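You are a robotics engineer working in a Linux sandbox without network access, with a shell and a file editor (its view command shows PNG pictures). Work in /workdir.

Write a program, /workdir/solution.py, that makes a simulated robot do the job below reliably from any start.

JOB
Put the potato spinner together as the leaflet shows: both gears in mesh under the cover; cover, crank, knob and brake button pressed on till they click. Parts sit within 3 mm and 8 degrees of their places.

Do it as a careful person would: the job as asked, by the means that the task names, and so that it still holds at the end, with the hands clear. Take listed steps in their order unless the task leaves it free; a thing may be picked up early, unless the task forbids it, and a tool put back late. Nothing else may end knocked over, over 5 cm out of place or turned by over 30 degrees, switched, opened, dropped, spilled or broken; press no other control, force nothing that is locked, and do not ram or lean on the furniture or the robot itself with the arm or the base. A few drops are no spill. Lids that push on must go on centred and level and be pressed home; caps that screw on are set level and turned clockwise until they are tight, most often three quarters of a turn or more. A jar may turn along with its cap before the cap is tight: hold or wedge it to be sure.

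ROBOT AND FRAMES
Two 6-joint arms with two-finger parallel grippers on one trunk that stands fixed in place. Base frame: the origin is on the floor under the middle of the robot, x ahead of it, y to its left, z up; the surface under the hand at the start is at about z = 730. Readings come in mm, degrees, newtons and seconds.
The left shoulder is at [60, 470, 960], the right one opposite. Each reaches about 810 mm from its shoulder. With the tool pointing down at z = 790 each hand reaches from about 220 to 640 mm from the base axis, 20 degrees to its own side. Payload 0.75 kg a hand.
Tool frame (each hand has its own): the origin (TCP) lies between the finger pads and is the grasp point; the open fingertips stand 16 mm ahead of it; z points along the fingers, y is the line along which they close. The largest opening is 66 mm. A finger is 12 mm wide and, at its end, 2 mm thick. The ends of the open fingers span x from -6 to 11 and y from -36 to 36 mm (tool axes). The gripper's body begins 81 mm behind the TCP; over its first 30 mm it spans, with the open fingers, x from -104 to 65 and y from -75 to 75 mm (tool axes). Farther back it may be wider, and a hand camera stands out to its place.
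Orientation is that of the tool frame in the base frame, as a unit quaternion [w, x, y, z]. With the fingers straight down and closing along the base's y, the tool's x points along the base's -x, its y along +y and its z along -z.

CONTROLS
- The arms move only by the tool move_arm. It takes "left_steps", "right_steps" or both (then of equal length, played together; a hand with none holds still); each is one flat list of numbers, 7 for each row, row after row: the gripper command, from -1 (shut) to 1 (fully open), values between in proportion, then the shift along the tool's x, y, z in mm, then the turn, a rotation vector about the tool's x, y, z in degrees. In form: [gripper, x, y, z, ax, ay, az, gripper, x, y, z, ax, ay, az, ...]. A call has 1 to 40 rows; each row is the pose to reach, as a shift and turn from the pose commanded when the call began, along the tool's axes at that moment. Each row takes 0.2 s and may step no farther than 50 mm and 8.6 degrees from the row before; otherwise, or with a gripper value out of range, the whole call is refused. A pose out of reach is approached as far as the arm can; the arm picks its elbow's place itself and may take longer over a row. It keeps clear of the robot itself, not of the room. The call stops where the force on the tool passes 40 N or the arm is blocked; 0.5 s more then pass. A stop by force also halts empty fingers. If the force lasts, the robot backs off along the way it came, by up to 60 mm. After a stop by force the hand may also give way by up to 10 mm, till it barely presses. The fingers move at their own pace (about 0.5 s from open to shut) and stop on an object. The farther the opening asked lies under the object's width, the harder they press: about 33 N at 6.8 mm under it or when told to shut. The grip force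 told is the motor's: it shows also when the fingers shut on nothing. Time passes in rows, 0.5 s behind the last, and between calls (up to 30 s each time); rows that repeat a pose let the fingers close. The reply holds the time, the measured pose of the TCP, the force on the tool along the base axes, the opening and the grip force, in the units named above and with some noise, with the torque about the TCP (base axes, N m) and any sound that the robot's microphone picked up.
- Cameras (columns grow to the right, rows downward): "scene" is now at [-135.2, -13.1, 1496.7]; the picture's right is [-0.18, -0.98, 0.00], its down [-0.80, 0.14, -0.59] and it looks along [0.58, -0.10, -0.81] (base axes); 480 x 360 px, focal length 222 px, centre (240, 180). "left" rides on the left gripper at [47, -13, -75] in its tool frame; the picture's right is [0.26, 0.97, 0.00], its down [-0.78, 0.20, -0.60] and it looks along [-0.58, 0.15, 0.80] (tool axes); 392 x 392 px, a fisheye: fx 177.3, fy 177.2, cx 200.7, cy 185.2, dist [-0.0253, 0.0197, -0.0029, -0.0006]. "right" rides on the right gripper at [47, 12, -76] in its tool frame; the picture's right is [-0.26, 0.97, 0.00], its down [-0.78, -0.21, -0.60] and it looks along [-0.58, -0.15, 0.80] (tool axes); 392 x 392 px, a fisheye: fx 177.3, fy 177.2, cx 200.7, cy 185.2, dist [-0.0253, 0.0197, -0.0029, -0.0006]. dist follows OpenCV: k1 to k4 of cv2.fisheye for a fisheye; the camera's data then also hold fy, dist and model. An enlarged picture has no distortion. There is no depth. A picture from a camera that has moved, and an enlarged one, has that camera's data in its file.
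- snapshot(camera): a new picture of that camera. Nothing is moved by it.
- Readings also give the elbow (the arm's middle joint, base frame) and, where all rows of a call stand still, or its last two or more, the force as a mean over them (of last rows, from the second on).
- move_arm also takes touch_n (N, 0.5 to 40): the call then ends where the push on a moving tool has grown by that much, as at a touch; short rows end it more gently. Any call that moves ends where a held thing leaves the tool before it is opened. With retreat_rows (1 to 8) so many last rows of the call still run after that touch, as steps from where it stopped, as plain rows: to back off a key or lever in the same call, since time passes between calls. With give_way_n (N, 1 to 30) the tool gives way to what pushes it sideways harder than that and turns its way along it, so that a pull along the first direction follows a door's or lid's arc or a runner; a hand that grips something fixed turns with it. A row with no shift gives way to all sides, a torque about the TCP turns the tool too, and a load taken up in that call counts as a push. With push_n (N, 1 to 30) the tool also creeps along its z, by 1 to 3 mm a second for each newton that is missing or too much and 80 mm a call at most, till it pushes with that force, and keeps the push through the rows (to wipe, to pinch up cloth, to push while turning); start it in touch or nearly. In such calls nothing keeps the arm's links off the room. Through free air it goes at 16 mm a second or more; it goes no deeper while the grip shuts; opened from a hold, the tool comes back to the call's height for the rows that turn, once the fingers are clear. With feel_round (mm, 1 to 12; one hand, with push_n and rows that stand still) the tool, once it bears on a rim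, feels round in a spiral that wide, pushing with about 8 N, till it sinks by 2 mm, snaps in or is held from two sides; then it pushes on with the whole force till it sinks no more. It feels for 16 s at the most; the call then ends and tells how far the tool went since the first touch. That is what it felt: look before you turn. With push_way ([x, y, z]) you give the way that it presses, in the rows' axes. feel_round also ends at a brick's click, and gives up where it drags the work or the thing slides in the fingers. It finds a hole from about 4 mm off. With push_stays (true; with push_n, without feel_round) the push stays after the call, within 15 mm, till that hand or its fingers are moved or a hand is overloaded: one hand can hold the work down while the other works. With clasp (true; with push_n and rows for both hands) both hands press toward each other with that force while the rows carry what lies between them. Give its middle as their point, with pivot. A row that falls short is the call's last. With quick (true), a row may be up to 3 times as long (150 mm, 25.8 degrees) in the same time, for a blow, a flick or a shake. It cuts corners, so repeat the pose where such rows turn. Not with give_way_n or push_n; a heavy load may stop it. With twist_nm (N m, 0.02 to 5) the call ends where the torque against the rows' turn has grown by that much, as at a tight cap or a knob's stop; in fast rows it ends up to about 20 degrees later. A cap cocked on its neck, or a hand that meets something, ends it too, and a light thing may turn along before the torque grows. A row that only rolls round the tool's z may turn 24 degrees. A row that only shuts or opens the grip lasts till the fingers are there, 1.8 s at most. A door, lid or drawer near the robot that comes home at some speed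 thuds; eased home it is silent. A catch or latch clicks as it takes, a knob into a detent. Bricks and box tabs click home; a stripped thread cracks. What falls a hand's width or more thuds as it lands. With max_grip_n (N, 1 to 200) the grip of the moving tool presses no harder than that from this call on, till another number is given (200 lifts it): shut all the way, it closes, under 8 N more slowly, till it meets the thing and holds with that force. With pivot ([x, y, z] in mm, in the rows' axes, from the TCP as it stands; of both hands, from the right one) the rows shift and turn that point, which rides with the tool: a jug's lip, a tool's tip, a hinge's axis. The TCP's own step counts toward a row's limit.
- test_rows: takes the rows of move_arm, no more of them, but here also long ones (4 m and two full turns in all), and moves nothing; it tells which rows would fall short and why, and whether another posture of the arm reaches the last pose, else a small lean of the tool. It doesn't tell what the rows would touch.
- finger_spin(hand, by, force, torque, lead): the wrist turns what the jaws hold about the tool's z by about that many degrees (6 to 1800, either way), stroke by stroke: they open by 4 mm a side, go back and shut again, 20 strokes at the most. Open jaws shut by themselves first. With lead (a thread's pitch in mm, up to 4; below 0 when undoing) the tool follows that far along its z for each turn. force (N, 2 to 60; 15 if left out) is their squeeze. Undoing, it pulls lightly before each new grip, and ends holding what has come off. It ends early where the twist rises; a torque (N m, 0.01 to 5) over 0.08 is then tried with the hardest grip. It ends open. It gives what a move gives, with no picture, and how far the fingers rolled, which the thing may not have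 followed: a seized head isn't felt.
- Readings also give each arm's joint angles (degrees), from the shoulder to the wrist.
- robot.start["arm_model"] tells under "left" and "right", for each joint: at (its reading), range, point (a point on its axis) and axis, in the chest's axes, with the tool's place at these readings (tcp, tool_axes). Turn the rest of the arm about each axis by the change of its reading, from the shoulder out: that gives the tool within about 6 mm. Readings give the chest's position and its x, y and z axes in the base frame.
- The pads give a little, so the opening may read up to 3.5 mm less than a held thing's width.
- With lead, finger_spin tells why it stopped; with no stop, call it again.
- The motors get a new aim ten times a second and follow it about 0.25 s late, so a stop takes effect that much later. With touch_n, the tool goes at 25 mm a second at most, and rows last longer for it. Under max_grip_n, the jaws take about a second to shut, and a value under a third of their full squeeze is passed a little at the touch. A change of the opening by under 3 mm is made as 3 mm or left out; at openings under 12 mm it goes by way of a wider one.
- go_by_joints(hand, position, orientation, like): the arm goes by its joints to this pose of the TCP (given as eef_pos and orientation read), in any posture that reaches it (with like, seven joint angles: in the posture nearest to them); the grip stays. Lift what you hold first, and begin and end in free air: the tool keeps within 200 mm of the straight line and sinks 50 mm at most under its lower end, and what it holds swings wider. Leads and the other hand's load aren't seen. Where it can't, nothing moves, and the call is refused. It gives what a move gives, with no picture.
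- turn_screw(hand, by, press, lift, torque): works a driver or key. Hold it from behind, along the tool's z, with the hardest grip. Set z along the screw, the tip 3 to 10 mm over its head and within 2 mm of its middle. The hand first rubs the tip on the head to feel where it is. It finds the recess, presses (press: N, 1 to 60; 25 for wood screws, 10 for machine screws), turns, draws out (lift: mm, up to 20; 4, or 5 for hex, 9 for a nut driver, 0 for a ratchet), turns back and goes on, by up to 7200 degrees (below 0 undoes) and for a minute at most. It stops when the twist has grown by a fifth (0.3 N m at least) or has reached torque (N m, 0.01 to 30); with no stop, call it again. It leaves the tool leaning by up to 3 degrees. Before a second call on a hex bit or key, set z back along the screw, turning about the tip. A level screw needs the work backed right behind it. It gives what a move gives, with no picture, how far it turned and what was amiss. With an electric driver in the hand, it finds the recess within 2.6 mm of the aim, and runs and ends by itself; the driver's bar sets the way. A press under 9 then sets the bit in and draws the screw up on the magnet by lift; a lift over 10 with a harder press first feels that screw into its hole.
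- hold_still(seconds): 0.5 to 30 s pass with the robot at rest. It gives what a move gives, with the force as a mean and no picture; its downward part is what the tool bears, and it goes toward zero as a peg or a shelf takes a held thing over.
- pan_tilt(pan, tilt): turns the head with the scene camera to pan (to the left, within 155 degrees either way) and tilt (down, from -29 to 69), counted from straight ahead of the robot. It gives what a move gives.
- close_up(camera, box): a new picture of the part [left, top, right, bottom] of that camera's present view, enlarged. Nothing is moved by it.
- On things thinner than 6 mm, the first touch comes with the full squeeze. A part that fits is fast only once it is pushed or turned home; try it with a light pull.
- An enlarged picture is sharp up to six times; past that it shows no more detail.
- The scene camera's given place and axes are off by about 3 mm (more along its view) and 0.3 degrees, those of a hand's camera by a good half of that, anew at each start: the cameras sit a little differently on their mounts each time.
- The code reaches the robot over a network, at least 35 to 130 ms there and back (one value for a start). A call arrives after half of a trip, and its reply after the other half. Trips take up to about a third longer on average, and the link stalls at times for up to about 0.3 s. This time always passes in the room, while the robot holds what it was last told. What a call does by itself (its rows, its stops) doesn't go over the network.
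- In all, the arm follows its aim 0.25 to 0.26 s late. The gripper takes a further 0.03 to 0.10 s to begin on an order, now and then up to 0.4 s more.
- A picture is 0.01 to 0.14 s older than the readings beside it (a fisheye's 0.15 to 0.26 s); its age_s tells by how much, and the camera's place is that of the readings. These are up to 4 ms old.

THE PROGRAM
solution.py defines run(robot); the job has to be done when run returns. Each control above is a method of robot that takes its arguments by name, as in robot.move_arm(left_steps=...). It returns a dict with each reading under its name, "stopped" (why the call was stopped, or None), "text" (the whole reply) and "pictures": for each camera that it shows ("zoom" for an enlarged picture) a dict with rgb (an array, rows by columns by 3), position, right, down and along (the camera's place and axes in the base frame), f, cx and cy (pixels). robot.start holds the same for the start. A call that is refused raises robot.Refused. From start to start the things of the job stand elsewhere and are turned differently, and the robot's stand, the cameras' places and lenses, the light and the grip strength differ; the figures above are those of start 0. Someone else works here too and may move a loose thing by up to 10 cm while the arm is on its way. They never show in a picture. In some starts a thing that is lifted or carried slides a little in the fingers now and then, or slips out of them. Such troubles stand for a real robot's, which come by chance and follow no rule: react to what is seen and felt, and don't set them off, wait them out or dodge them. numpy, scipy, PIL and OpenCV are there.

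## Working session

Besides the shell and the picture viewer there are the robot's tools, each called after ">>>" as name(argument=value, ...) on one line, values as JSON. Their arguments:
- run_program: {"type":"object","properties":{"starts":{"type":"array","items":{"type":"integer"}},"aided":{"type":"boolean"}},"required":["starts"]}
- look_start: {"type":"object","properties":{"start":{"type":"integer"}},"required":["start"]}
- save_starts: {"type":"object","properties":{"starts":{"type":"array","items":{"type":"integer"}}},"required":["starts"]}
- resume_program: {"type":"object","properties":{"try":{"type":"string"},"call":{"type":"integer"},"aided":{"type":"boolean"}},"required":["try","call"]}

Start 0 reads:
time_s: 0.0
left_eef_pos: [327.4, 132.8, 1022.9]
left_orientation: [-0.007, 0.001, 1.0, 0.008]
left_contact_force: [0.6, -0.4, 0.0]
left_wrist_torque: [-0.02, 0.0, 0.01]
left_finger_gap: 65.9
left_grip_force: 0.1
left_joint angles: [51.5, 15.0, 0.0, 77.3, 0.1, 89.0, 51.4]
left_elbow: [144.1, 363.9, 1234.2]
right_eef_pos: [313.5, -164.1, 1094.0]
right_orientation: [-0.006, -0.003, 1.0, -0.007]
right_contact_force: [0.2, -0.2, 0.6]
right_wrist_torque: [0.01, 0.0, 0.0]
right_finger_gap: 65.9
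right_grip_force: 0.1
right_joint angles: [50.3, 8.8, 0.0, 72.2, 0.1, 100.1, 50.0]
right_elbow: [127.0, -388.9, 1247.1]
chest position: [0.2, 0.0, 959.9]
chest axes: [[1.0, 0.0004, 0.0], [-0.0004, 1.0, 0.0], [0.0, 0.0, 1.0]]
head pan, tilt: [-10.3, 54.1]
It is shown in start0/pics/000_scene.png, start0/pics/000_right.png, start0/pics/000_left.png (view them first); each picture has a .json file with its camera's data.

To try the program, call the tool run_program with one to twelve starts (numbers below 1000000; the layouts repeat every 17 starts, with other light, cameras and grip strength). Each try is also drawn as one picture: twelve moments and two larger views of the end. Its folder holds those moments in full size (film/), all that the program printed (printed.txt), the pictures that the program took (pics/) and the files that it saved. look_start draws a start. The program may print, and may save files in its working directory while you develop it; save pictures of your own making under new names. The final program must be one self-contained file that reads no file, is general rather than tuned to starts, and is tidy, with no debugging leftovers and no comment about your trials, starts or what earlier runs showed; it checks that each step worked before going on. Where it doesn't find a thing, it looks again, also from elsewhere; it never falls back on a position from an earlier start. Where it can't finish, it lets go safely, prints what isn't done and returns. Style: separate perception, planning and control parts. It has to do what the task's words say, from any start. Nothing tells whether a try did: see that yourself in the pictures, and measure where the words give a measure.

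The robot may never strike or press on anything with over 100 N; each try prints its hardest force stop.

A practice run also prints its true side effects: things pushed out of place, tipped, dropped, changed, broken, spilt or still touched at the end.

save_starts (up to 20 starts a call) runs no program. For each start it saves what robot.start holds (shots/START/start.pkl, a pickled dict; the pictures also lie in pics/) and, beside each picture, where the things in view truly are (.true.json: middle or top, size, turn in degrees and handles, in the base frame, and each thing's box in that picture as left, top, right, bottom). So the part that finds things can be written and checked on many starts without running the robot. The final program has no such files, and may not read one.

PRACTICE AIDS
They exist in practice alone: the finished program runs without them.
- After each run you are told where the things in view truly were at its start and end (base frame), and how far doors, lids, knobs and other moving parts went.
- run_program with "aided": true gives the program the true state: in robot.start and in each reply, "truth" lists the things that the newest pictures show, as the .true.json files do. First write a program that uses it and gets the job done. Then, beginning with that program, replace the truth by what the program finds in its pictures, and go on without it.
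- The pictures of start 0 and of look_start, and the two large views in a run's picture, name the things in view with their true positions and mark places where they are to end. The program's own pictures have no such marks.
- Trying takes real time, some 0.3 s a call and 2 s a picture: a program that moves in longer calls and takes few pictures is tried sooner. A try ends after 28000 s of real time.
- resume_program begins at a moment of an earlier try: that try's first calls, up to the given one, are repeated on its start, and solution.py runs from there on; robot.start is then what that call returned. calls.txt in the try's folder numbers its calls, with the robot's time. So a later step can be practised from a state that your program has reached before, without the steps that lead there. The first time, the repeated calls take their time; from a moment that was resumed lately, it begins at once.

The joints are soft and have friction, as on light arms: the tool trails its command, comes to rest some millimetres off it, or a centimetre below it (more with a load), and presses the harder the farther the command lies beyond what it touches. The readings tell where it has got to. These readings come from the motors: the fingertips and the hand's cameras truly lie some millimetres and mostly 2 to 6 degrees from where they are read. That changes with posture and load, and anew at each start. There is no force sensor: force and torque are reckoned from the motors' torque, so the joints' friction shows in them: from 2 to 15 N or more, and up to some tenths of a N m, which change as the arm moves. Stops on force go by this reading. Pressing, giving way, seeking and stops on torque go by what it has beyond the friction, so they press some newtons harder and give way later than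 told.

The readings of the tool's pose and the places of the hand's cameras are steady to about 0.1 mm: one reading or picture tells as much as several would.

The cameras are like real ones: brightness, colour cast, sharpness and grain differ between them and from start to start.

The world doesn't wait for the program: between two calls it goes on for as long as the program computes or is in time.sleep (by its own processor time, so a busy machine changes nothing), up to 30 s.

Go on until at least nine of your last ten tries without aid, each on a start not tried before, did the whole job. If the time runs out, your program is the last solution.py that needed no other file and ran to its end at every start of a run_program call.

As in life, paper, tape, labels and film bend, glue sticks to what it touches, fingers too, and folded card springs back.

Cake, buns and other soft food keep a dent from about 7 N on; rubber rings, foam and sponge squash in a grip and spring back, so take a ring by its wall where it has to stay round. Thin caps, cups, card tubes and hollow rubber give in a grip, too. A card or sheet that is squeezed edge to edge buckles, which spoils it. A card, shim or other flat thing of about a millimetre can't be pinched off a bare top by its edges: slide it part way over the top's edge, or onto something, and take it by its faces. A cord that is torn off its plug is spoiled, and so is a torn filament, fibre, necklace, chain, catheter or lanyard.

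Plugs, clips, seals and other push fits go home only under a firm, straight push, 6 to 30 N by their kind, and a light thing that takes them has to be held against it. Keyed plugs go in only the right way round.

```bash
cd /workdir; ls -laR . | head -60; cat start0/pics/*.json; nproc; free -g; python3 -c "import numpy, scipy, cv2, PIL, sys; print(sys.version, numpy.__version__, scipy.__version__, cv2.__version__)"
```

```text
.:
total 16
drwxr-xr-x  4 agent agent 4096 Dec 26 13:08 .
drwxr-xr-x 22 root  root  4096 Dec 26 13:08 ..
drwxr-xr-x  2 agent agent 4096 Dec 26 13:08 pics
drwxr-xr-x  3 agent agent 4096 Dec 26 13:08 start0

./pics:
total 8
drwxr-xr-x 2 agent agent 4096 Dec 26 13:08 .
drwxr-xr-x 4 agent agent 4096 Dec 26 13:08 ..

./start0:
total 12
drwxr-xr-x 3 agent agent 4096 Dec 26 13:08 .
drwxr-xr-x 4 agent agent 4096 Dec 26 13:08 ..
drwxr-xr-x 2 agent agent 4096 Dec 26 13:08 pics

./start0/pics:
total 700
drwxr-xr-x 2 agent agent   4096 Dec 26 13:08 .
drwxr-xr-x 3 agent agent   4096 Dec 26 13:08 ..
-rw-r--r-- 1 agent agent    272 Jan  1  1970 000_left.json
-rw-r--r-- 1 agent agent 190272 Jan  1  1970 000_left.png
-rw-r--r-- 1 agent agent    277 Jan  1  1970 000_right.json
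-rw-r--r-- 1 agent agent 227856 Jan  1  1970 000_right.png
-rw-r--r-- 1 agent agent    196 Jan  1  1970 000_scene.json
-rw-r--r-- 1 agent agent 270973 Jan  1  1970 000_scene.png
{"position": [280.7, 119.4, 1098.1], "right": [-0.2537, 0.9671, 0.02], "down": [0.7843, 0.1936, 0.5895], "along": [0.5662, 0.1652, -0.8075], "f": 177.3, "cx": 200.7, "cy": 185.2, "fy": 177.2, "dist": [-0.0253, 0.0197, -0.0029, -0.0006], "model": "fisheye", "age_s": 0.214}{"position": [266.6, -149.8, 1169.8], "right": [0.2514, 0.9678, -0.0165], "down": [0.7841, -0.1937, 0.5897], "along": [0.5675, -0.1612, -0.8074], "f": 177.3, "cx": 200.7, "cy": 185.2, "fy": 177.2, "dist": [-0.0253, 0.0197, -0.0029, -0.0006], "model": "fisheye", "age_s": 0.166}{"position": [-135.2, -13.1, 1496.7], "right": [-0.179, -0.9838, 0.0], "down": [-0.7971, 0.145, -0.5861], "along": [0.5767, -0.1049, -0.8102], "f": 222.1, "cx": 240.0, "cy": 180.0, "age_s": 0.091}2
               total        used        free      shared  buff/cache   available
Mem:               3           0           3           0           0           3
Swap:              0           0           0
3.13.15 (main, Aug  5 2026, 12:25:43) [GCC 15.3.0] 2.3.5 1.16.1 4.12.0
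```

View /workdir/start0/pics/000_scene.png

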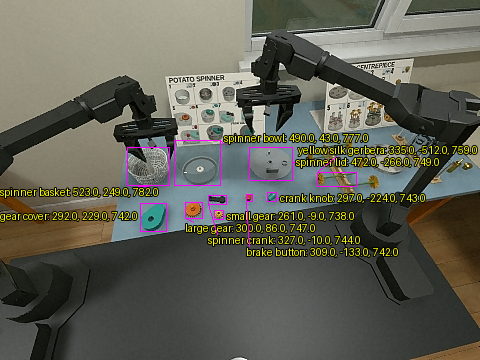

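View /workdir/start0/pics/000_right.png

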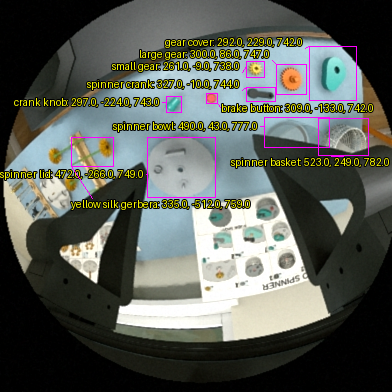

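View /workdir/start0/pics/000_left.png

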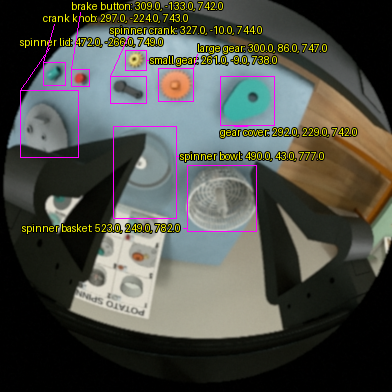

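>>> save_starts(starts=[0,1,2,3,4,5,6,7,8,9,10,11,12,13,14,15,16])

```text
shots/0: start.pkl, pics/000_scene.true.json, pics/000_right.true.json, pics/000_left.true.json
shots/1: start.pkl, pics/000_scene.true.json, pics/000_right.true.json, pics/000_left.true.json
shots/2: start.pkl, pics/000_scene.true.json, pics/000_right.true.json, pics/000_left.true.json
shots/3: start.pkl, pics/000_scene.true.json, pics/000_right.true.json, pics/000_left.true.json
shots/4: start.pkl, pics/000_scene.true.json, pics/000_right.true.json, pics/000_left.true.json
shots/5: start.pkl, pics/000_scene.true.json, pics/000_right.true.json, pics/000_left.true.json
shots/6: start.pkl, pics/000_scene.true.json, pics/000_right.true.json, pics/000_left.true.json
shots/7: start.pkl, pics/000_scene.true.json, pics/000_right.true.json, pics/000_left.true.json
shots/8: start.pkl, pics/000_scene.true.json, pics/000_right.true.json, pics/000_left.true.json
shots/9: start.pkl, pics/000_scene.true.json, pics/000_right.true.json, pics/000_left.true.json
shots/10: start.pkl, pics/000_scene.true.json, pics/000_right.true.json, pics/000_left.true.json
shots/11: start.pkl, pics/000_scene.true.json, pics/000_right.true.json, pics/000_left.true.json
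shots/12: start.pkl, pics/000_scene.true.json, pics/000_right.true.json, pics/000_left.true.json
shots/13: start.pkl, pics/000_scene.true.json, pics/000_right.true.json, pics/000_left.true.json
shots/14: start.pkl, pics/000_scene.true.json, pics/000_right.true.json, pics/000_left.true.json
shots/15: start.pkl, pics/000_scene.true.json, pics/000_right.true.json, pics/000_left.true.json
shots/16: start.pkl, pics/000_scene.true.json, pics/000_right.true.json, pics/000_left.true.json
```

>>> look_start(start=1)

```text
time_s: 0.0
left_eef_pos: [319.4, 152.2, 1012.3]
left_orientation: [-0.007, 0.001, 1.0, 0.009]
left_contact_force: [0.1, -0.5, -0.3]
left_wrist_torque: [-0.02, -0.05, 0.02]
left_finger_gap: 66.1
left_grip_force: 0.1
left_joint angles: [50.7, 11.1, 0.0, 84.8, 0.0, 85.4, 50.6]
left_elbow: [134.0, 380.0, 1242.9]
right_eef_pos: [319.9, -149.1, 1037.8]
right_orientation: [-0.008, -0.003, 1.0, -0.009]
right_contact_force: [-0.7, -0.2, 0.8]
right_wrist_torque: [0.02, -0.03, 0.0]
right_finger_gap: 66.1
right_grip_force: 0.0
right_joint angles: [51.0, 11.4, 0.0, 79.5, 0.1, 90.4, 50.6]
right_elbow: [134.2, -378.8, 1242.0]
chest position: [0.2, -0.1, 959.9]
chest axes: [[1.0, 0.0, 0.0], [0.0, 1.0, 0.0], [0.0, 0.0, 1.0]]
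head pan, tilt: [9.4, 52.4]
pictures: runs/002_start1/pics/000_scene.png, runs/002_start1/pics/000_right.png, runs/002_start1/pics/000_left.png
```

```bash
cd /workdir; cat shots/0/pics/000_scene.true.json; echo; python3 -c "
import pickle
s=pickle.load(open('shots/0/start.pkl','rb'))
for k,v in s.items():
    if k=='pictures':
        for c,p in v.items(): print(c,{a:(b if a!='rgb' else b.shape) for a,b in p.items()})
    else: print(k,repr(v))
"
```

```text
{"time_s": 0.0, "things": [{"name": "spinner bowl", "centre": [490.0, 43.0, 777.0], "size": [184.0, 184.0, 94.0], "yaw": -91.0, "tilt": 0, "foot_top_z": [730.0, 824.0], "box": [174, 140, 220, 185]}, {"name": "spinner basket", "centre": [523.0, 249.0, 782.0], "size": [160.0, 160.0, 104.0], "yaw": 83.0, "tilt": 0, "foot_top_z": [730.0, 834.0], "box": [127, 147, 169, 185]}, {"name": "spinner lid", "centre": [472.0, -266.0, 749.0], "size": [190.0, 190.0, 38.0], "yaw": -7.0, "tilt": 0, "foot_top_z": [730.0, 768.0], "box": [249, 147, 292, 180]}, {"name": "small gear", "centre": [261.0, -9.0, 738.0], "size": [34.0, 34.0, 16.0], "yaw": 25.0, "tilt": 0, "foot_top_z": [730.0, 746.0], "box": [214, 210, 223, 219]}, {"name": "large gear", "centre": [300.0, 86.0, 747.0], "size": [64.0, 64.0, 34.0], "yaw": -168.0, "tilt": 0, "foot_top_z": [730.0, 764.0], "box": [185, 202, 202, 218]}, {"name": "gear cover", "centre": [292.0, 229.0, 742.0], "size": [108.0, 77.0, 24.0], "yaw": 146.0, "tilt": 0, "foot_top_z": [730.0, 754.0], "box": [140, 203, 166, 231]}, {"name": "spinner crank", "centre": [327.0, -10.0, 744.0], "size": [68.0, 26.0, 28.0], "yaw": 74.0, "tilt": 0, "foot_top_z": [730.0, 758.0], "box": [208, 195, 226, 204]}, {"name": "crank knob", "centre": [297.0, -224.0, 743.0], "size": [27.0, 27.0, 34.0], "yaw": 121.0, "tilt": 84, "foot_top_z":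 [727.0, 758.0], "box": [267, 192, 276, 201]}, {"name": "brake button", "centre": [309.0, -133.0, 742.0], "size": [24.0, 24.0, 24.0], "yaw": -158.0, "tilt": 0, "foot_top_z": [730.0, 754.0], "box": [246, 194, 252, 201]}, {"name": "yellow silk gerbera", "centre": [335.0, -512.0, 759.0], "size": [57.0, 60.0, 164.0], "yaw": 106.0, "tilt": 90, "foot_top_z": [730.0, 787.0], "box": [317, 172, 356, 186]}]}
stopped None
text 'time_s: 0.0\nleft_eef_pos: [327.4, 132.8, 1022.9]\nleft_orientation: [-0.007, 0.001, 1.0, 0.008]\nleft_contact_force: [0.6, -0.4, 0.0]\nleft_wrist_torque: [-0.02, 0.0, 0.01]\nleft_finger_gap: 65.9\nleft_grip_force: 0.1\nleft_joint angles: [51.5, 15.0, 0.0, 77.3, 0.1, 89.0, 51.4]\nleft_elbow: [144.1, 363.9, 1234.2]\nright_eef_pos: [313.5, -164.1, 1094.0]\nright_orientation: [-0.006, -0.003, 1.0, -0.007]\nright_contact_force: [0.2, -0.2, 0.6]\nright_wrist_torque: [0.01, 0.0, 0.0]\nright_finger_gap: 65.9\nright_grip_force: 0.1\nright_joint angles: [50.3, 8.8, 0.0, 72.2, 0.1, 100.1, 50.0]\nright_elbow: [127.0, -388.9, 1247.1]\nchest position: [0.2, 0.0, 959.9]\nchest axes: [[1.0, 0.0004, 0.0], [-0.0004, 1.0, 0.0], [0.0, 0.0, 1.0]]\nhead pan, tilt: [-10.3, 54.1]'
time_s 0.0
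left_eef_pos [327.4, 132.8, 1022.9]
left_orientation [-0.007, 0.001, 1.0, 0.008]
left_contact_force [0.6, -0.4, 0.0]
left_wrist_torque [-0.02, 0.0, 0.01]
left_finger_gap 65.9
left_grip_force 0.1
left_joint angles [51.5, 15.0, 0.0, 77.3, 0.1, 89.0, 51.4]
left_elbow [144.1, 363.9, 1234.2]
right_eef_pos [313.5, -164.1, 1094.0]
right_orientation [-0.006, -0.003, 1.0, -0.007]
right_contact_force [0.2, -0.2, 0.6]
right_wrist_torque [0.01, 0.0, 0.0]
right_finger_gap 65.9
right_grip_force 0.1
right_joint angles [50.3, 8.8, 0.0, 72.2, 0.1, 100.1, 50.0]
right_elbow [127.0, -388.9, 1247.1]
chest position [0.2, 0.0, 959.9]
chest axes [[1.0, 0.0004, 0.0], [-0.0004, 1.0, 0.0], [0.0, 0.0, 1.0]]
head pan, tilt [-10.3, 54.1]
scene {'position': array([-135.2,  -13.1, 1496.7]), 'right': array([-0.179 , -0.9838,  0.    ]), 'down': array([-0.7971,  0.145 , -0.5861]), 'along': array([ 0.5767, -0.1049, -0.8102]), 'f': 222.1, 'cx': 240.0, 'cy': 180.0, 'age_s': 0.091, 'rgb': (360, 480, 3)}
right {'position': array([ 266.6, -149.8, 1169.8]), 'right': array([ 0.2514,  0.9678, -0.0165]), 'down': array([ 0.7841, -0.1937,  0.5897]), 'along': array([ 0.5675, -0.1612, -0.8074]), 'f': 177.3, 'cx': 200.7, 'cy': 185.2, 'fy': 177.2, 'dist': array([-0.0253,  0.0197, -0.0029, -0.0006]), 'model': 'fisheye', 'age_s': 0.166, 'rgb': (392, 392, 3)}
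left {'position': array([ 280.7,  119.4, 1098.1]), 'right': array([-0.2537,  0.9671,  0.02  ]), 'down': array([0.7843, 0.1936, 0.5895]), 'along': array([ 0.5662,  0.1652, -0.8075]), 'f': 177.3, 'cx': 200.7, 'cy': 185.2, 'fy': 177.2, 'dist': array([-0.0253,  0.0197, -0.0029, -0.0006]), 'model': 'fisheye', 'age_s': 0.214, 'rgb': (392, 392, 3)}
arm_model {'left': {'at': [51.54, 14.99, 0.0, 77.29, 0.06, 88.98, 51.36], 'range': [[-175.0, 175.0], [-104.0, 70.0], [0.0, 0.0], [2.0, 178.0], [-175.0, 175.0], [-105.0, 126.0], [-175.0, 175.0]], 'point': [[60.0, 470.0, -48.1], [60.0, 470.0, 0.0], [60.0, 470.0, 0.0], [144.1, 364.2, 274.4], [268.3, 207.7, 266.4], [330.5, 129.5, 262.4], [329.0, 131.2, 157.7]], 'axis': [[0.0, 0.0, -1.0], [0.783, 0.622, 0.0], [0.0, 0.0, 0.0], [0.783, 0.622, 0.0], [-0.6215, 0.7824, 0.0398], [0.783, 0.622, -0.0011], [0.0145, -0.0165, 0.9998]], 'slides': [False, False, False, False, False, False, False], 'tcp': [327.7, 132.7, 62.7], 'tool_axes': [[-0.9999, 0.0022, 0.0138], [0.0025, 0.9999, 0.0164], [-0.0137, 0.0164, -0.9998]]}, 'right': {'at': [50.31, 8.83, 0.0, 72.24, 0.07, 100.08, 50.03], 'range': [[-175.0, 175.0], [-104.0, 70.0], [0.0, 0.0], [2.0, 178.0], [-175.0, 175.0], [-105.0, 126.0], [-175.0, 175.0]], 'point': [[60.0, -470.0, -48.0], [60.0, -470.0, 0.0], [60.0, -470.0, 0.0], [127.0, -389.3, 287.3], [253.2, -237.2, 318.4], [316.2, -161.2, 333.9], [314.8, -162.8, 229.2]], 'axis': [[0.0, 0.0, 1.0], [-0.7695, 0.6386, 0.0], [0.0, 0.0, 0.0], [-0.7695, 0.6386, 0.0], [0.6309, 0.7602, 0.1553], [-0.7697, 0.6385, 0.0012], [-0.0137, -0.0146, -0.9998]], 'slides': [False, False, False, False, False, False, False], 'tcp': [313.6, -164.1, 134.2], 'tool_axes': [[-0.9999, -0.0042, 0.013], [-0.0044, 0.9999, -0.0145], [-0.0129, -0.0146, -0.9998]]}}
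```

View /workdir/runs/002_start1/pics/000_scene.png

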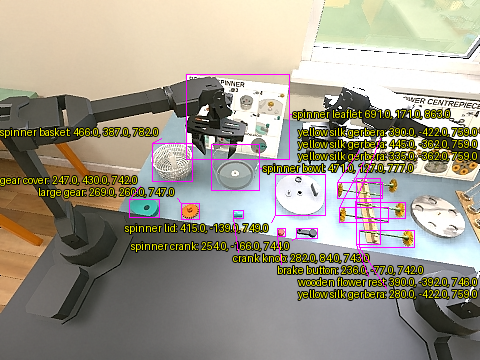

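```bash
cd /workdir; python3 - <<'E'
import json,glob
for s in range(17):
    T={}
    for c in ['scene','left','right']:
        for t in json.load(open(f'shots/{s}/pics/000_{c}.true.json'))['things']:
            T[t['name']+(str(t['centre']) if 'spinner' not in t['name'] and 'gear' not in t['name'] and 'knob' not in t['name'] and 'brake' not in t['name'] else '')]=t
    print('---',s)
    for k,t in T.items():
        print('  ',t['name'],t['centre'],t['size'],t['yaw'],t['tilt'],t['foot_top_z'], {a:b for a,b in t.items() if a not in ('name','centre','size','yaw','tilt','foot_top_z','box')} or '')
E
```

```text
--- 0
   spinner bowl [490.0, 43.0, 777.0] [184.0, 184.0, 94.0] -91.0 0 [730.0, 824.0] 
   spinner basket [523.0, 249.0, 782.0] [160.0, 160.0, 104.0] 83.0 0 [730.0, 834.0] 
   spinner lid [472.0, -266.0, 749.0] [190.0, 190.0, 38.0] -7.0 0 [730.0, 768.0] 
   small gear [261.0, -9.0, 738.0] [34.0, 34.0, 16.0] 25.0 0 [730.0, 746.0] 
   large gear [300.0, 86.0, 747.0] [64.0, 64.0, 34.0] -168.0 0 [730.0, 764.0] 
   gear cover [292.0, 229.0, 742.0] [108.0, 77.0, 24.0] 146.0 0 [730.0, 754.0] 
   spinner crank [327.0, -10.0, 744.0] [68.0, 26.0, 28.0] 74.0 0 [730.0, 758.0] 
   crank knob [297.0, -224.0, 743.0] [27.0, 27.0, 34.0] 121.0 84 [727.0, 758.0] 
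   brake button [309.0, -133.0, 742.0] [24.0, 24.0, 24.0] -158.0 0 [730.0, 754.0] 
   yellow silk gerbera [335.0, -512.0, 759.0] [57.0, 60.0, 164.0] 106.0 90 [730.0, 787.0] 
--- 1
   spinner bowl [471.0, 127.0, 777.0] [184.0, 184.0, 94.0] -173.0 0 [730.0, 824.0] 
   spinner basket [466.0, 387.0, 782.0] [160.0, 160.0, 104.0] -101.0 0 [730.0, 834.0] 
   spinner lid [415.0, -139.0, 749.0] [190.0, 190.0, 38.0] 107.0 0 [730.0, 768.0] 
   small gear [221.0, 50.0, 738.0] [34.0, 34.0, 16.0] 173.0 0 [730.0, 746.0] 
   large gear [269.0, 260.0, 747.0] [64.0, 64.0, 34.0] 61.0 0 [730.0, 764.0] 
   gear cover [247.0, 430.0, 742.0] [108.0, 77.0, 24.0] -96.0 0 [730.0, 754.0] 
   spinner crank [254.0, -166.0, 744.0] [68.0, 26.0, 28.0] 90.0 0 [730.0, 758.0] 
   crank knob [282.0, 84.0, 743.0] [27.0, 27.0, 34.0] -81.0 84 [727.0, 758.0] 
   brake button [236.0, -77.0, 742.0] [24.0, 24.0, 24.0] 115.0 0 [730.0, 754.0] 
   yellow silk gerbera [335.0, -362.0, 759.0] [57.0, 60.0, 164.0] 106.0 90 [730.0, 787.0] 
   yellow silk gerbera [445.0, -362.0, 759.0] [57.0, 60.0, 164.0] 106.0 90 [730.0, 787.0] 
   wooden flower rest [390.0, -392.0, 746.0] [44.0, 270.0, 33.0] -90.0 0 [730.0, 763.0] 
   spinner leaflet [691.0, 171.0, 863.0] [420.0, 193.0, 265.0] -91.0 0 [730.0, 995.0] 
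   yellow silk gerbera [280.0, -422.0, 759.0] [57.0, 60.0, 164.0] -74.0 90 [730.0, 787.0] 
   yellow silk gerbera [390.0, -422.0, 759.0] [57.0, 60.0, 164.0] -74.0 90 [730.0, 787.0] 
--- 2
   spinner bowl [487.0, 12.0, 777.0] [184.0, 184.0, 94.0] 0.0 0 [730.0, 824.0] 
   spinner basket [461.0, 254.0, 782.0] [160.0, 160.0, 104.0] -123.0 0 [730.0, 834.0] 
   spinner lid [505.0, -208.0, 749.0] [190.0, 190.0, 38.0] -89.0 0 [730.0, 768.0] 
   small gear [247.0, 311.0, 738.0] [34.0, 34.0, 16.0] -74.0 0 [730.0, 746.0] 
   large gear [286.0, 47.0, 747.0] [64.0, 64.0, 34.0] -72.0 0 [730.0, 764.0] 
   gear cover [273.0, 198.0, 742.0] [108.0, 77.0, 24.0] -80.0 0 [730.0, 754.0] 
   spinner crank [350.0, -137.0, 744.0] [68.0, 26.0, 28.0] -7.0 0 [730.0, 758.0] 
   crank knob [271.0, -62.0, 743.0] [27.0, 27.0, 34.0] 61.0 84 [727.0, 758.0] 
   brake button [311.0, -398.0, 742.0] [24.0, 24.0, 24.0] 68.0 0 [730.0, 754.0] 
   yellow silk gerbera [445.0, -512.0, 759.0] [57.0, 60.0, 164.0] 106.0 90 [730.0, 787.0] 
   yellow silk gerbera [335.0, -512.0, 759.0] [57.0, 60.0, 164.0] 106.0 90 [730.0, 787.0] 
   wooden flower rest [390.0, -542.0, 746.0] [44.0, 270.0, 33.0] -90.0 0 [730.0, 763.0] 
   spinner leaflet [720.0, 21.0, 863.0] [420.0, 193.0, 265.0] -88.0 0 [730.0, 995.0] 
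   yellow silk gerbera [390.0, -572.0, 759.0] [57.0, 60.0, 164.0] -74.0 90 [730.0, 787.0] 
   yellow silk gerbera [500.0, -572.0, 759.0] [57.0, 60.0, 164.0] -74.0 90 [730.0, 787.0] 
   yellow silk gerbera [280.0, -572.0, 759.0] [57.0, 60.0, 164.0] -74.0 90 [730.0, 787.0] 
--- 3
   spinner bowl [452.0, 112.0, 777.0] [184.0, 184.0, 94.0] 102.0 0 [730.0, 824.0] 
   spinner basket [487.0, 378.0, 782.0] [160.0, 160.0, 104.0] 125.0 0 [730.0, 834.0] 
   spinner lid [462.0, -144.0, 749.0] [190.0, 190.0, 38.0] -96.0 0 [730.0, 768.0] 
   small gear [247.0, -98.0, 738.0] [34.0, 34.0, 16.0] -44.0 0 [730.0, 746.0] 
   large gear [273.0, 96.0, 747.0] [64.0, 64.0, 34.0] 93.0 0 [730.0, 764.0] 
   gear cover [231.0, 267.0, 742.0] [108.0, 77.0, 24.0] 86.0 0 [730.0, 754.0] 
   spinner crank [310.0, -76.0, 744.0] [68.0, 26.0, 28.0] 109.0 0 [730.0, 758.0] 
   crank knob [321.0, -231.0, 743.0] [27.0, 27.0, 34.0] -9.0 84 [727.0, 758.0] 
   brake button [305.0, 246.0, 742.0] [24.0, 24.0, 24.0] 177.0 0 [730.0, 754.0] 
   yellow silk gerbera [335.0, -412.0, 759.0] [57.0, 60.0, 164.0] 106.0 90 [730.0, 787.0] 
   yellow silk gerbera [445.0, -412.0, 759.0] [57.0, 60.0, 164.0] 106.0 90 [730.0, 787.0] 
   spinner leaflet [715.0, 68.0, 863.0] [420.0, 193.0, 265.0] -91.0 0 [730.0, 995.0] 
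   wooden flower rest [390.0, -442.0, 746.0] [44.0, 270.0, 33.0] -90.0 0 [730.0, 763.0] 
--- 4
   spinner bowl [449.0, -75.0, 777.0] [184.0, 184.0, 94.0] -64.0 0 [730.0, 824.0] 
   spinner basket [463.0, 185.0, 782.0] [160.0, 160.0, 104.0] -162.0 0 [730.0, 834.0] 
   spinner lid [435.0, -322.0, 749.0] [190.0, 190.0, 38.0] 178.0 0 [730.0, 768.0] 
   small gear [273.0, -161.0, 738.0] [34.0, 34.0, 16.0] 72.0 0 [730.0, 746.0] 
   large gear [269.0, 7.0, 747.0] [64.0, 64.0, 34.0] -157.0 0 [730.0, 764.0] 
   gear cover [271.0, 213.0, 742.0] [108.0, 77.0, 24.0] 167.0 0 [730.0, 754.0] 
   spinner crank [287.0, -270.0, 744.0] [68.0, 26.0, 28.0] 127.0 0 [730.0, 758.0] 
   crank knob [243.0, -68.0, 743.0] [27.0, 27.0, 34.0] 174.0 84 [727.0, 758.0] 
   brake button [270.0, -347.0, 742.0] [24.0, 24.0, 24.0] 46.0 0 [730.0, 754.0] 
   yellow silk gerbera [335.0, -562.0, 759.0] [57.0, 60.0, 164.0] 106.0 90 [730.0, 787.0] 
   yellow silk gerbera [445.0, -562.0, 759.0] [57.0, 60.0, 164.0] 106.0 90 [730.0, 787.0] 
   wooden flower rest [390.0, -592.0, 746.0] [44.0, 270.0, 33.0] -90.0 0 [730.0, 763.0] 
   yellow silk gerbera [390.0, -622.0, 759.0] [57.0, 60.0, 164.0] -74.0 90 [730.0, 787.0] 
   yellow silk gerbera [280.0, -622.0, 759.0] [57.0, 60.0, 164.0] -74.0 90 [730.0, 787.0] 
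   yellow silk gerbera [500.0, -622.0, 759.0] [57.0, 60.0, 164.0] -74.0 90 [730.0, 787.0] 
   spinner leaflet [705.0, -9.0, 863.0] [420.0, 193.0, 265.0] -91.0 0 [730.0, 995.0] 
--- 5
   spinner bowl [596.0, 103.0, 777.0] [184.0, 184.0, 94.0] -89.0 0 [730.0, 824.0] 
   spinner basket [615.0, 367.0, 782.0] [160.0, 160.0, 104.0] -10.0 0 [730.0, 834.0] 
   spinner lid [654.0, -156.0, 749.0] [190.0, 190.0, 38.0] -90.0 0 [730.0, 768.0] 
   small gear [414.0, -150.0, 738.0] [34.0, 34.0, 16.0] 76.0 0 [730.0, 746.0] 
   large gear [406.0, 105.0, 747.0] [64.0, 64.0, 34.0] 157.0 0 [730.0, 764.0] 
   gear cover [454.0, 336.0, 742.0] [108.0, 77.0, 24.0] 100.0 0 [730.0, 754.0] 
   spinner crank [490.0, -65.0, 744.0] [68.0, 26.0, 28.0] -153.0 0 [730.0, 758.0] 
   crank knob [510.0, -258.0, 743.0] [27.0, 27.0, 34.0] -93.0 84 [727.0, 758.0] 
   brake button [497.0, -162.0, 742.0] [24.0, 24.0, 24.0] -177.0 0 [730.0, 754.0] 
   yellow silk gerbera [485.0, -412.0, 759.0] [57.0, 60.0, 164.0] 106.0 90 [730.0, 787.0] 
   yellow silk gerbera [595.0, -412.0, 759.0] [57.0, 60.0, 164.0] 106.0 90 [730.0, 787.0] 
   wooden flower rest [540.0, -442.0, 746.0] [44.0, 270.0, 33.0] -90.0 0 [730.0, 763.0] 
   yellow silk gerbera [430.0, -472.0, 759.0] [57.0, 60.0, 164.0] -74.0 90 [730.0, 787.0] 
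--- 6
   spinner bowl [489.0, 73.0, 777.0] [184.0, 184.0, 94.0] -88.0 0 [730.0, 824.0] 
   spinner basket [503.0, 301.0, 782.0] [160.0, 160.0, 104.0] -119.0 0 [730.0, 834.0] 
   spinner lid [490.0, -191.0, 749.0] [190.0, 190.0, 38.0] 1.0 0 [730.0, 768.0] 
   small gear [346.0, 8.0, 738.0] [34.0, 34.0, 16.0] 3.0 0 [730.0, 746.0] 
   large gear [340.0, 145.0, 747.0] [64.0, 64.0, 34.0] 82.0 0 [730.0, 764.0] 
   gear cover [312.0, 270.0, 742.0] [108.0, 77.0, 24.0] -73.0 0 [730.0, 754.0] 
   spinner crank [339.0, -58.0, 744.0] [68.0, 26.0, 28.0] 152.0 0 [730.0, 758.0] 
   crank knob [342.0, -184.0, 743.0] [27.0, 27.0, 34.0] -58.0 84 [727.0, 758.0] 
   brake button [310.0, -270.0, 742.0] [24.0, 24.0, 24.0] 133.0 0 [730.0, 754.0] 
   yellow silk gerbera [385.0, -412.0, 759.0] [57.0, 60.0, 164.0] 106.0 90 [730.0, 787.0] 
   yellow silk gerbera [495.0, -412.0, 759.0] [57.0, 60.0, 164.0] 106.0 90 [730.0, 787.0] 
   wooden flower rest [440.0, -442.0, 746.0] [44.0, 270.0, 33.0] -90.0 0 [730.0, 763.0] 
   yellow silk gerbera [440.0, -472.0, 759.0] [57.0, 60.0, 164.0] -74.0 90 [730.0, 787.0] 
   yellow silk gerbera [330.0, -472.0, 759.0] [57.0, 60.0, 164.0] -74.0 90 [730.0, 787.0] 
   spinner leaflet [775.0, 50.0, 863.0] [420.0, 193.0, 265.0] -84.0 0 [730.0, 995.0] 
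   yellow silk gerbera [550.0, -472.0, 759.0] [57.0, 60.0, 164.0] -74.0 90 [730.0, 787.0] 
--- 7
   spinner bowl [578.0, 76.0, 777.0] [184.0, 184.0, 94.0] -86.0 0 [730.0, 824.0] 
   spinner basket [573.0, 362.0, 782.0] [160.0, 160.0, 104.0] -93.0 0 [730.0, 834.0] 
   spinner lid [540.0, -177.0, 749.0] [190.0, 190.0, 38.0] -168.0 0 [730.0, 768.0] 
   small gear [569.0, 219.0, 738.0] [34.0, 34.0, 16.0] 133.0 0 [730.0, 746.0] 
   large gear [422.0, 133.0, 747.0] [64.0, 64.0, 34.0] -178.0 0 [730.0, 764.0] 
   gear cover [374.0, 268.0, 742.0] [108.0, 77.0, 24.0] 130.0 0 [730.0, 754.0] 
   spinner crank [334.0, -143.0, 744.0] [68.0, 26.0, 28.0] -52.0 0 [730.0, 758.0] 
   crank knob [348.0, 55.0, 743.0] [27.0, 27.0, 34.0] -95.0 84 [727.0, 758.0] 
   brake button [304.0, 166.0, 742.0] [24.0, 24.0, 24.0] 21.0 0 [730.0, 754.0] 
   yellow silk gerbera [435.0, -412.0, 759.0] [57.0, 60.0, 164.0] 106.0 90 [730.0, 787.0] 
   yellow silk gerbera [545.0, -412.0, 759.0] [57.0, 60.0, 164.0] 106.0 90 [730.0, 787.0] 
--- 8
   spinner bowl [505.0, 115.0, 777.0] [184.0, 184.0, 94.0] -104.0 0 [730.0, 824.0] 
   spinner basket [520.0, 369.0, 782.0] [160.0, 160.0, 104.0] 6.0 0 [730.0, 834.0] 
   spinner lid [596.0, -163.0, 749.0] [190.0, 190.0, 38.0] -88.0 0 [730.0, 768.0] 
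   small gear [273.0, 110.0, 738.0] [34.0, 34.0, 16.0] -77.0 0 [730.0, 746.0] 
   large gear [304.0, 196.0, 747.0] [64.0, 64.0, 34.0] -96.0 0 [730.0, 764.0] 
   gear cover [324.0, 307.0, 742.0] [108.0, 77.0, 24.0] 87.0 0 [730.0, 754.0] 
   spinner crank [412.0, -183.0, 744.0] [68.0, 26.0, 28.0] -66.0 0 [730.0, 758.0] 
   crank knob [428.0, -37.0, 743.0] [27.0, 27.0, 34.0] -75.0 84 [727.0, 758.0] 
   brake button [298.0, 29.0, 742.0] [24.0, 24.0, 24.0] 136.0 0 [730.0, 754.0] 
   yellow silk gerbera [385.0, -412.0, 759.0] [57.0, 60.0, 164.0] 106.0 90 [730.0, 787.0] 
--- 9
   spinner bowl [507.0, 53.0, 777.0] [184.0, 184.0, 94.0] -19.0 0 [730.0, 824.0] 
   spinner basket [542.0, 287.0, 782.0] [160.0, 160.0, 104.0] -88.0 0 [730.0, 834.0] 
   spinner lid [531.0, -196.0, 749.0] [190.0, 190.0, 38.0] -91.0 0 [730.0, 768.0] 
   small gear [314.0, -341.0, 738.0] [34.0, 34.0, 16.0] -12.0 0 [730.0, 746.0] 
   large gear [313.0, 159.0, 747.0] [64.0, 64.0, 34.0] -49.0 0 [730.0, 764.0] 
   gear cover [320.0, 302.0, 742.0] [108.0, 77.0, 24.0] -151.0 0 [730.0, 754.0] 
   spinner crank [341.0, -154.0, 744.0] [68.0, 26.0, 28.0] -105.0 0 [730.0, 758.0] 
   crank knob [348.0, 42.0, 743.0] [27.0, 27.0, 34.0] 100.0 84 [727.0, 758.0] 
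   brake button [362.0, -277.0, 742.0] [24.0, 24.0, 24.0] -96.0 0 [730.0, 754.0] 
   yellow silk gerbera [385.0, -462.0, 759.0] [57.0, 60.0, 164.0] 106.0 90 [730.0, 787.0] 
   yellow silk gerbera [495.0, -462.0, 759.0] [57.0, 60.0, 164.0] 106.0 90 [730.0, 787.0] 
   wooden flower rest [440.0, -492.0, 746.0] [44.0, 270.0, 33.0] -90.0 0 [730.0, 763.0] 
--- 10
   spinner bowl [586.0, 109.0, 777.0] [184.0, 184.0, 94.0] 85.0 0 [730.0, 824.0] 
   spinner basket [566.0, 357.0, 782.0] [160.0, 160.0, 104.0] 178.0 0 [730.0, 834.0] 
   spinner lid [540.0, -123.0, 749.0] [190.0, 190.0, 38.0] 93.0 0 [730.0, 768.0] 
   small gear [342.0, -143.0, 738.0] [34.0, 34.0, 16.0] -140.0 0 [730.0, 746.0] 
   large gear [421.0, 238.0, 747.0] [64.0, 64.0, 34.0] -109.0 0 [730.0, 764.0] 
   gear cover [373.0, 374.0, 742.0] [108.0, 77.0, 24.0] 136.0 0 [730.0, 754.0] 
   spinner crank [438.0, 92.0, 744.0] [68.0, 26.0, 28.0] -71.0 0 [730.0, 758.0] 
   crank knob [379.0, 87.0, 743.0] [27.0, 27.0, 34.0] 53.0 84 [727.0, 758.0] 
   brake button [381.0, 19.0, 742.0] [24.0, 24.0, 24.0] 7.0 0 [730.0, 754.0] 
   yellow silk gerbera [435.0, -412.0, 759.0] [57.0, 60.0, 164.0] 106.0 90 [730.0, 787.0] 
--- 11
   spinner bowl [473.0, 72.0, 777.0] [184.0, 184.0, 94.0] -92.0 0 [730.0, 824.0] 
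   spinner basket [515.0, 314.0, 782.0] [160.0, 160.0, 104.0] -133.0 0 [730.0, 834.0] 
   spinner lid [473.0, -140.0, 749.0] [190.0, 190.0, 38.0] -92.0 0 [730.0, 768.0] 
   small gear [321.0, -181.0, 738.0] [34.0, 34.0, 16.0] 8.0 0 [730.0, 746.0] 
   large gear [313.0, 115.0, 747.0] [64.0, 64.0, 34.0] 143.0 0 [730.0, 764.0] 
   gear cover [305.0, 332.0, 742.0] [108.0, 77.0, 24.0] -44.0 0 [730.0, 754.0] 
   spinner crank [298.0, -53.0, 744.0] [68.0, 26.0, 28.0] 154.0 0 [730.0, 758.0] 
   crank knob [328.0, -241.0, 743.0] [27.0, 27.0, 34.0] 8.0 84 [727.0, 758.0] 
   brake button [544.0, -337.0, 742.0] [24.0, 24.0, 24.0] -100.0 0 [730.0, 754.0] 
   yellow silk gerbera [385.0, -462.0, 759.0] [57.0, 60.0, 164.0] 106.0 90 [730.0, 787.0] 
   yellow silk gerbera [495.0, -462.0, 759.0] [57.0, 60.0, 164.0] 106.0 90 [730.0, 787.0] 
   wooden flower rest [440.0, -492.0, 746.0] [44.0, 270.0, 33.0] -90.0 0 [730.0, 763.0] 
--- 12
   spinner bowl [494.0, 43.0, 777.0] [184.0, 184.0, 94.0] -16.0 0 [730.0, 824.0] 
   spinner basket [541.0, 292.0, 782.0] [160.0, 160.0, 104.0] -173.0 0 [730.0, 834.0] 
   spinner lid [547.0, -232.0, 749.0] [190.0, 190.0, 38.0] -11.0 0 [730.0, 768.0] 
   small gear [250.0, 91.0, 738.0] [34.0, 34.0, 16.0] 13.0 0 [730.0, 746.0] 
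   large gear [273.0, 229.0, 747.0] [64.0, 64.0, 34.0] -75.0 0 [730.0, 764.0] 
   gear cover [280.0, 346.0, 742.0] [108.0, 77.0, 24.0] -150.0 0 [730.0, 754.0] 
   spinner crank [316.0, -205.0, 744.0] [68.0, 26.0, 28.0] 37.0 0 [730.0, 758.0] 
   crank knob [316.0, 7.0, 743.0] [27.0, 27.0, 34.0] -144.0 84 [727.0, 758.0] 
   brake button [306.0, 114.0, 742.0] [24.0, 24.0, 24.0] 27.0 0 [730.0, 754.0] 
   yellow silk gerbera [385.0, -462.0, 759.0] [57.0, 60.0, 164.0] 106.0 90 [730.0, 787.0] 
   yellow silk gerbera [495.0, -462.0, 759.0] [57.0, 60.0, 164.0] 106.0 90 [730.0, 787.0] 
--- 13
   spinner bowl [572.0, -8.0, 777.0] [184.0, 184.0, 94.0] -83.0 0 [730.0, 824.0] 
   spinner basket [555.0, 221.0, 782.0] [160.0, 160.0, 104.0] -102.0 0 [730.0, 834.0] 
   spinner lid [577.0, -226.0, 749.0] [190.0, 190.0, 38.0] 93.0 0 [730.0, 768.0] 
   small gear [420.0, 16.0, 738.0] [34.0, 34.0, 16.0] 101.0 0 [730.0, 746.0] 
   large gear [378.0, 100.0, 747.0] [64.0, 64.0, 34.0] -89.0 0 [730.0, 764.0] 
   gear cover [367.0, 256.0, 742.0] [108.0, 77.0, 24.0] 18.0 0 [730.0, 754.0] 
   spinner crank [382.0, -116.0, 744.0] [68.0, 26.0, 28.0] 78.0 0 [730.0, 758.0] 
   crank knob [379.0, -286.0, 743.0] [27.0, 27.0, 34.0] 174.0 84 [727.0, 758.0] 
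   brake button [395.0, -357.0, 742.0] [24.0, 24.0, 24.0] -48.0 0 [730.0, 754.0] 
   yellow silk gerbera [435.0, -512.0, 759.0] [57.0, 60.0, 164.0] 106.0 90 [730.0, 787.0] 
   yellow silk gerbera [545.0, -512.0, 759.0] [57.0, 60.0, 164.0] 106.0 90 [730.0, 787.0] 
--- 14
   spinner bowl [558.0, 82.0, 777.0] [184.0, 184.0, 94.0] -128.0 0 [730.0, 824.0] 
   spinner basket [591.0, 338.0, 782.0] [160.0, 160.0, 104.0] -161.0 0 [730.0, 834.0] 
   spinner lid [593.0, -210.0, 749.0] [190.0, 190.0, 38.0] -100.0 0 [730.0, 768.0] 
   small gear [443.0, -162.0, 738.0] [34.0, 34.0, 16.0] -163.0 0 [730.0, 746.0] 
   large gear [352.0, 92.0, 747.0] [64.0, 64.0, 34.0] 41.0 0 [730.0, 764.0] 
   gear cover [382.0, 290.0, 742.0] [108.0, 77.0, 24.0] 169.0 0 [730.0, 754.0] 
   spinner crank [425.0, -290.0, 744.0] [68.0, 26.0, 28.0] -5.0 0 [730.0, 758.0] 
   crank knob [410.0, -79.0, 743.0] [27.0, 27.0, 34.0] 179.0 84 [727.0, 758.0] 
   brake button [328.0, -65.0, 742.0] [24.0, 24.0, 24.0] -50.0 0 [730.0, 754.0] 
   yellow silk gerbera [435.0, -462.0, 759.0] [57.0, 60.0, 164.0] 106.0 90 [730.0, 787.0] 
   yellow silk gerbera [545.0, -462.0, 759.0] [57.0, 60.0, 164.0] 106.0 90 [730.0, 787.0] 
--- 15
   spinner bowl [495.0, 50.0, 777.0] [184.0, 184.0, 94.0] 110.0 0 [730.0, 824.0] 
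   spinner basket [520.0, 350.0, 782.0] [160.0, 160.0, 104.0] -180.0 0 [730.0, 834.0] 
   spinner lid [536.0, -234.0, 749.0] [190.0, 190.0, 38.0] 13.0 0 [730.0, 768.0] 
   small gear [314.0, -64.0, 738.0] [34.0, 34.0, 16.0] 12.0 0 [730.0, 746.0] 
   large gear [304.0, 132.0, 747.0] [64.0, 64.0, 34.0] -92.0 0 [730.0, 764.0] 
   gear cover [341.0, 298.0, 742.0] [108.0, 77.0, 24.0] 163.0 0 [730.0, 754.0] 
   spinner crank [306.0, 30.0, 744.0] [68.0, 26.0, 28.0] 141.0 0 [730.0, 758.0] 
   crank knob [279.0, -195.0, 743.0] [27.0, 27.0, 34.0] -142.0 84 [727.0, 758.0] 
   brake button [377.0, -140.0, 742.0] [24.0, 24.0, 24.0] -9.0 0 [730.0, 754.0] 
   yellow silk gerbera [385.0, -462.0, 759.0] [57.0, 60.0, 164.0] 106.0 90 [730.0, 787.0] 
   yellow silk gerbera [495.0, -462.0, 759.0] [57.0, 60.0, 164.0] 106.0 90 [730.0, 787.0] 
   wooden flower rest [440.0, -492.0, 746.0] [44.0, 270.0, 33.0] -90.0 0 [730.0, 763.0] 
--- 16
   spinner bowl [541.0, 146.0, 777.0] [184.0, 184.0, 94.0] 165.0 0 [730.0, 824.0] 
   spinner basket [571.0, 362.0, 782.0] [160.0, 160.0, 104.0] -88.0 0 [730.0, 834.0] 
   spinner lid [552.0, -106.0, 749.0] [190.0, 190.0, 38.0] -76.0 0 [730.0, 768.0] 
   small gear [377.0, -76.0, 738.0] [34.0, 34.0, 16.0] 10.0 0 [730.0, 746.0] 
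   large gear [366.0, 232.0, 747.0] [64.0, 64.0, 34.0] -93.0 0 [730.0, 764.0] 
   gear cover [405.0, 395.0, 742.0] [108.0, 77.0, 24.0] 78.0 0 [730.0, 754.0] 
   spinner crank [341.0, -5.0, 744.0] [68.0, 26.0, 28.0] 23.0 0 [730.0, 758.0] 
   crank knob [343.0, -180.0, 743.0] [27.0, 27.0, 34.0] 74.0 84 [727.0, 758.0] 
   brake button [384.0, 118.0, 742.0] [24.0, 24.0, 24.0] -162.0 0 [730.0, 754.0] 
   yellow silk gerbera [435.0, -362.0, 759.0] [57.0, 60.0, 164.0] 106.0 90 [730.0, 787.0] 
   yellow silk gerbera [545.0, -362.0, 759.0] [57.0, 60.0, 164.0] 106.0 90 [730.0, 787.0] 
```

```bash
cd /workdir; python3 - <<'E'
from PIL import Image
ims=[Image.open(f'shots/{s}/pics/000_scene.png') for s in range(17)]
for k in range(0,17,9):
    sub=ims[k:k+9]
    W=Image.new('RGB',(480*3,360*3))
    for i,im in enumerate(sub): W.paste(im,((i%3)*480,(i//3)*360))
    W.save(f'pics/sheet{k}.png')
E
```

```text
(no output)
```

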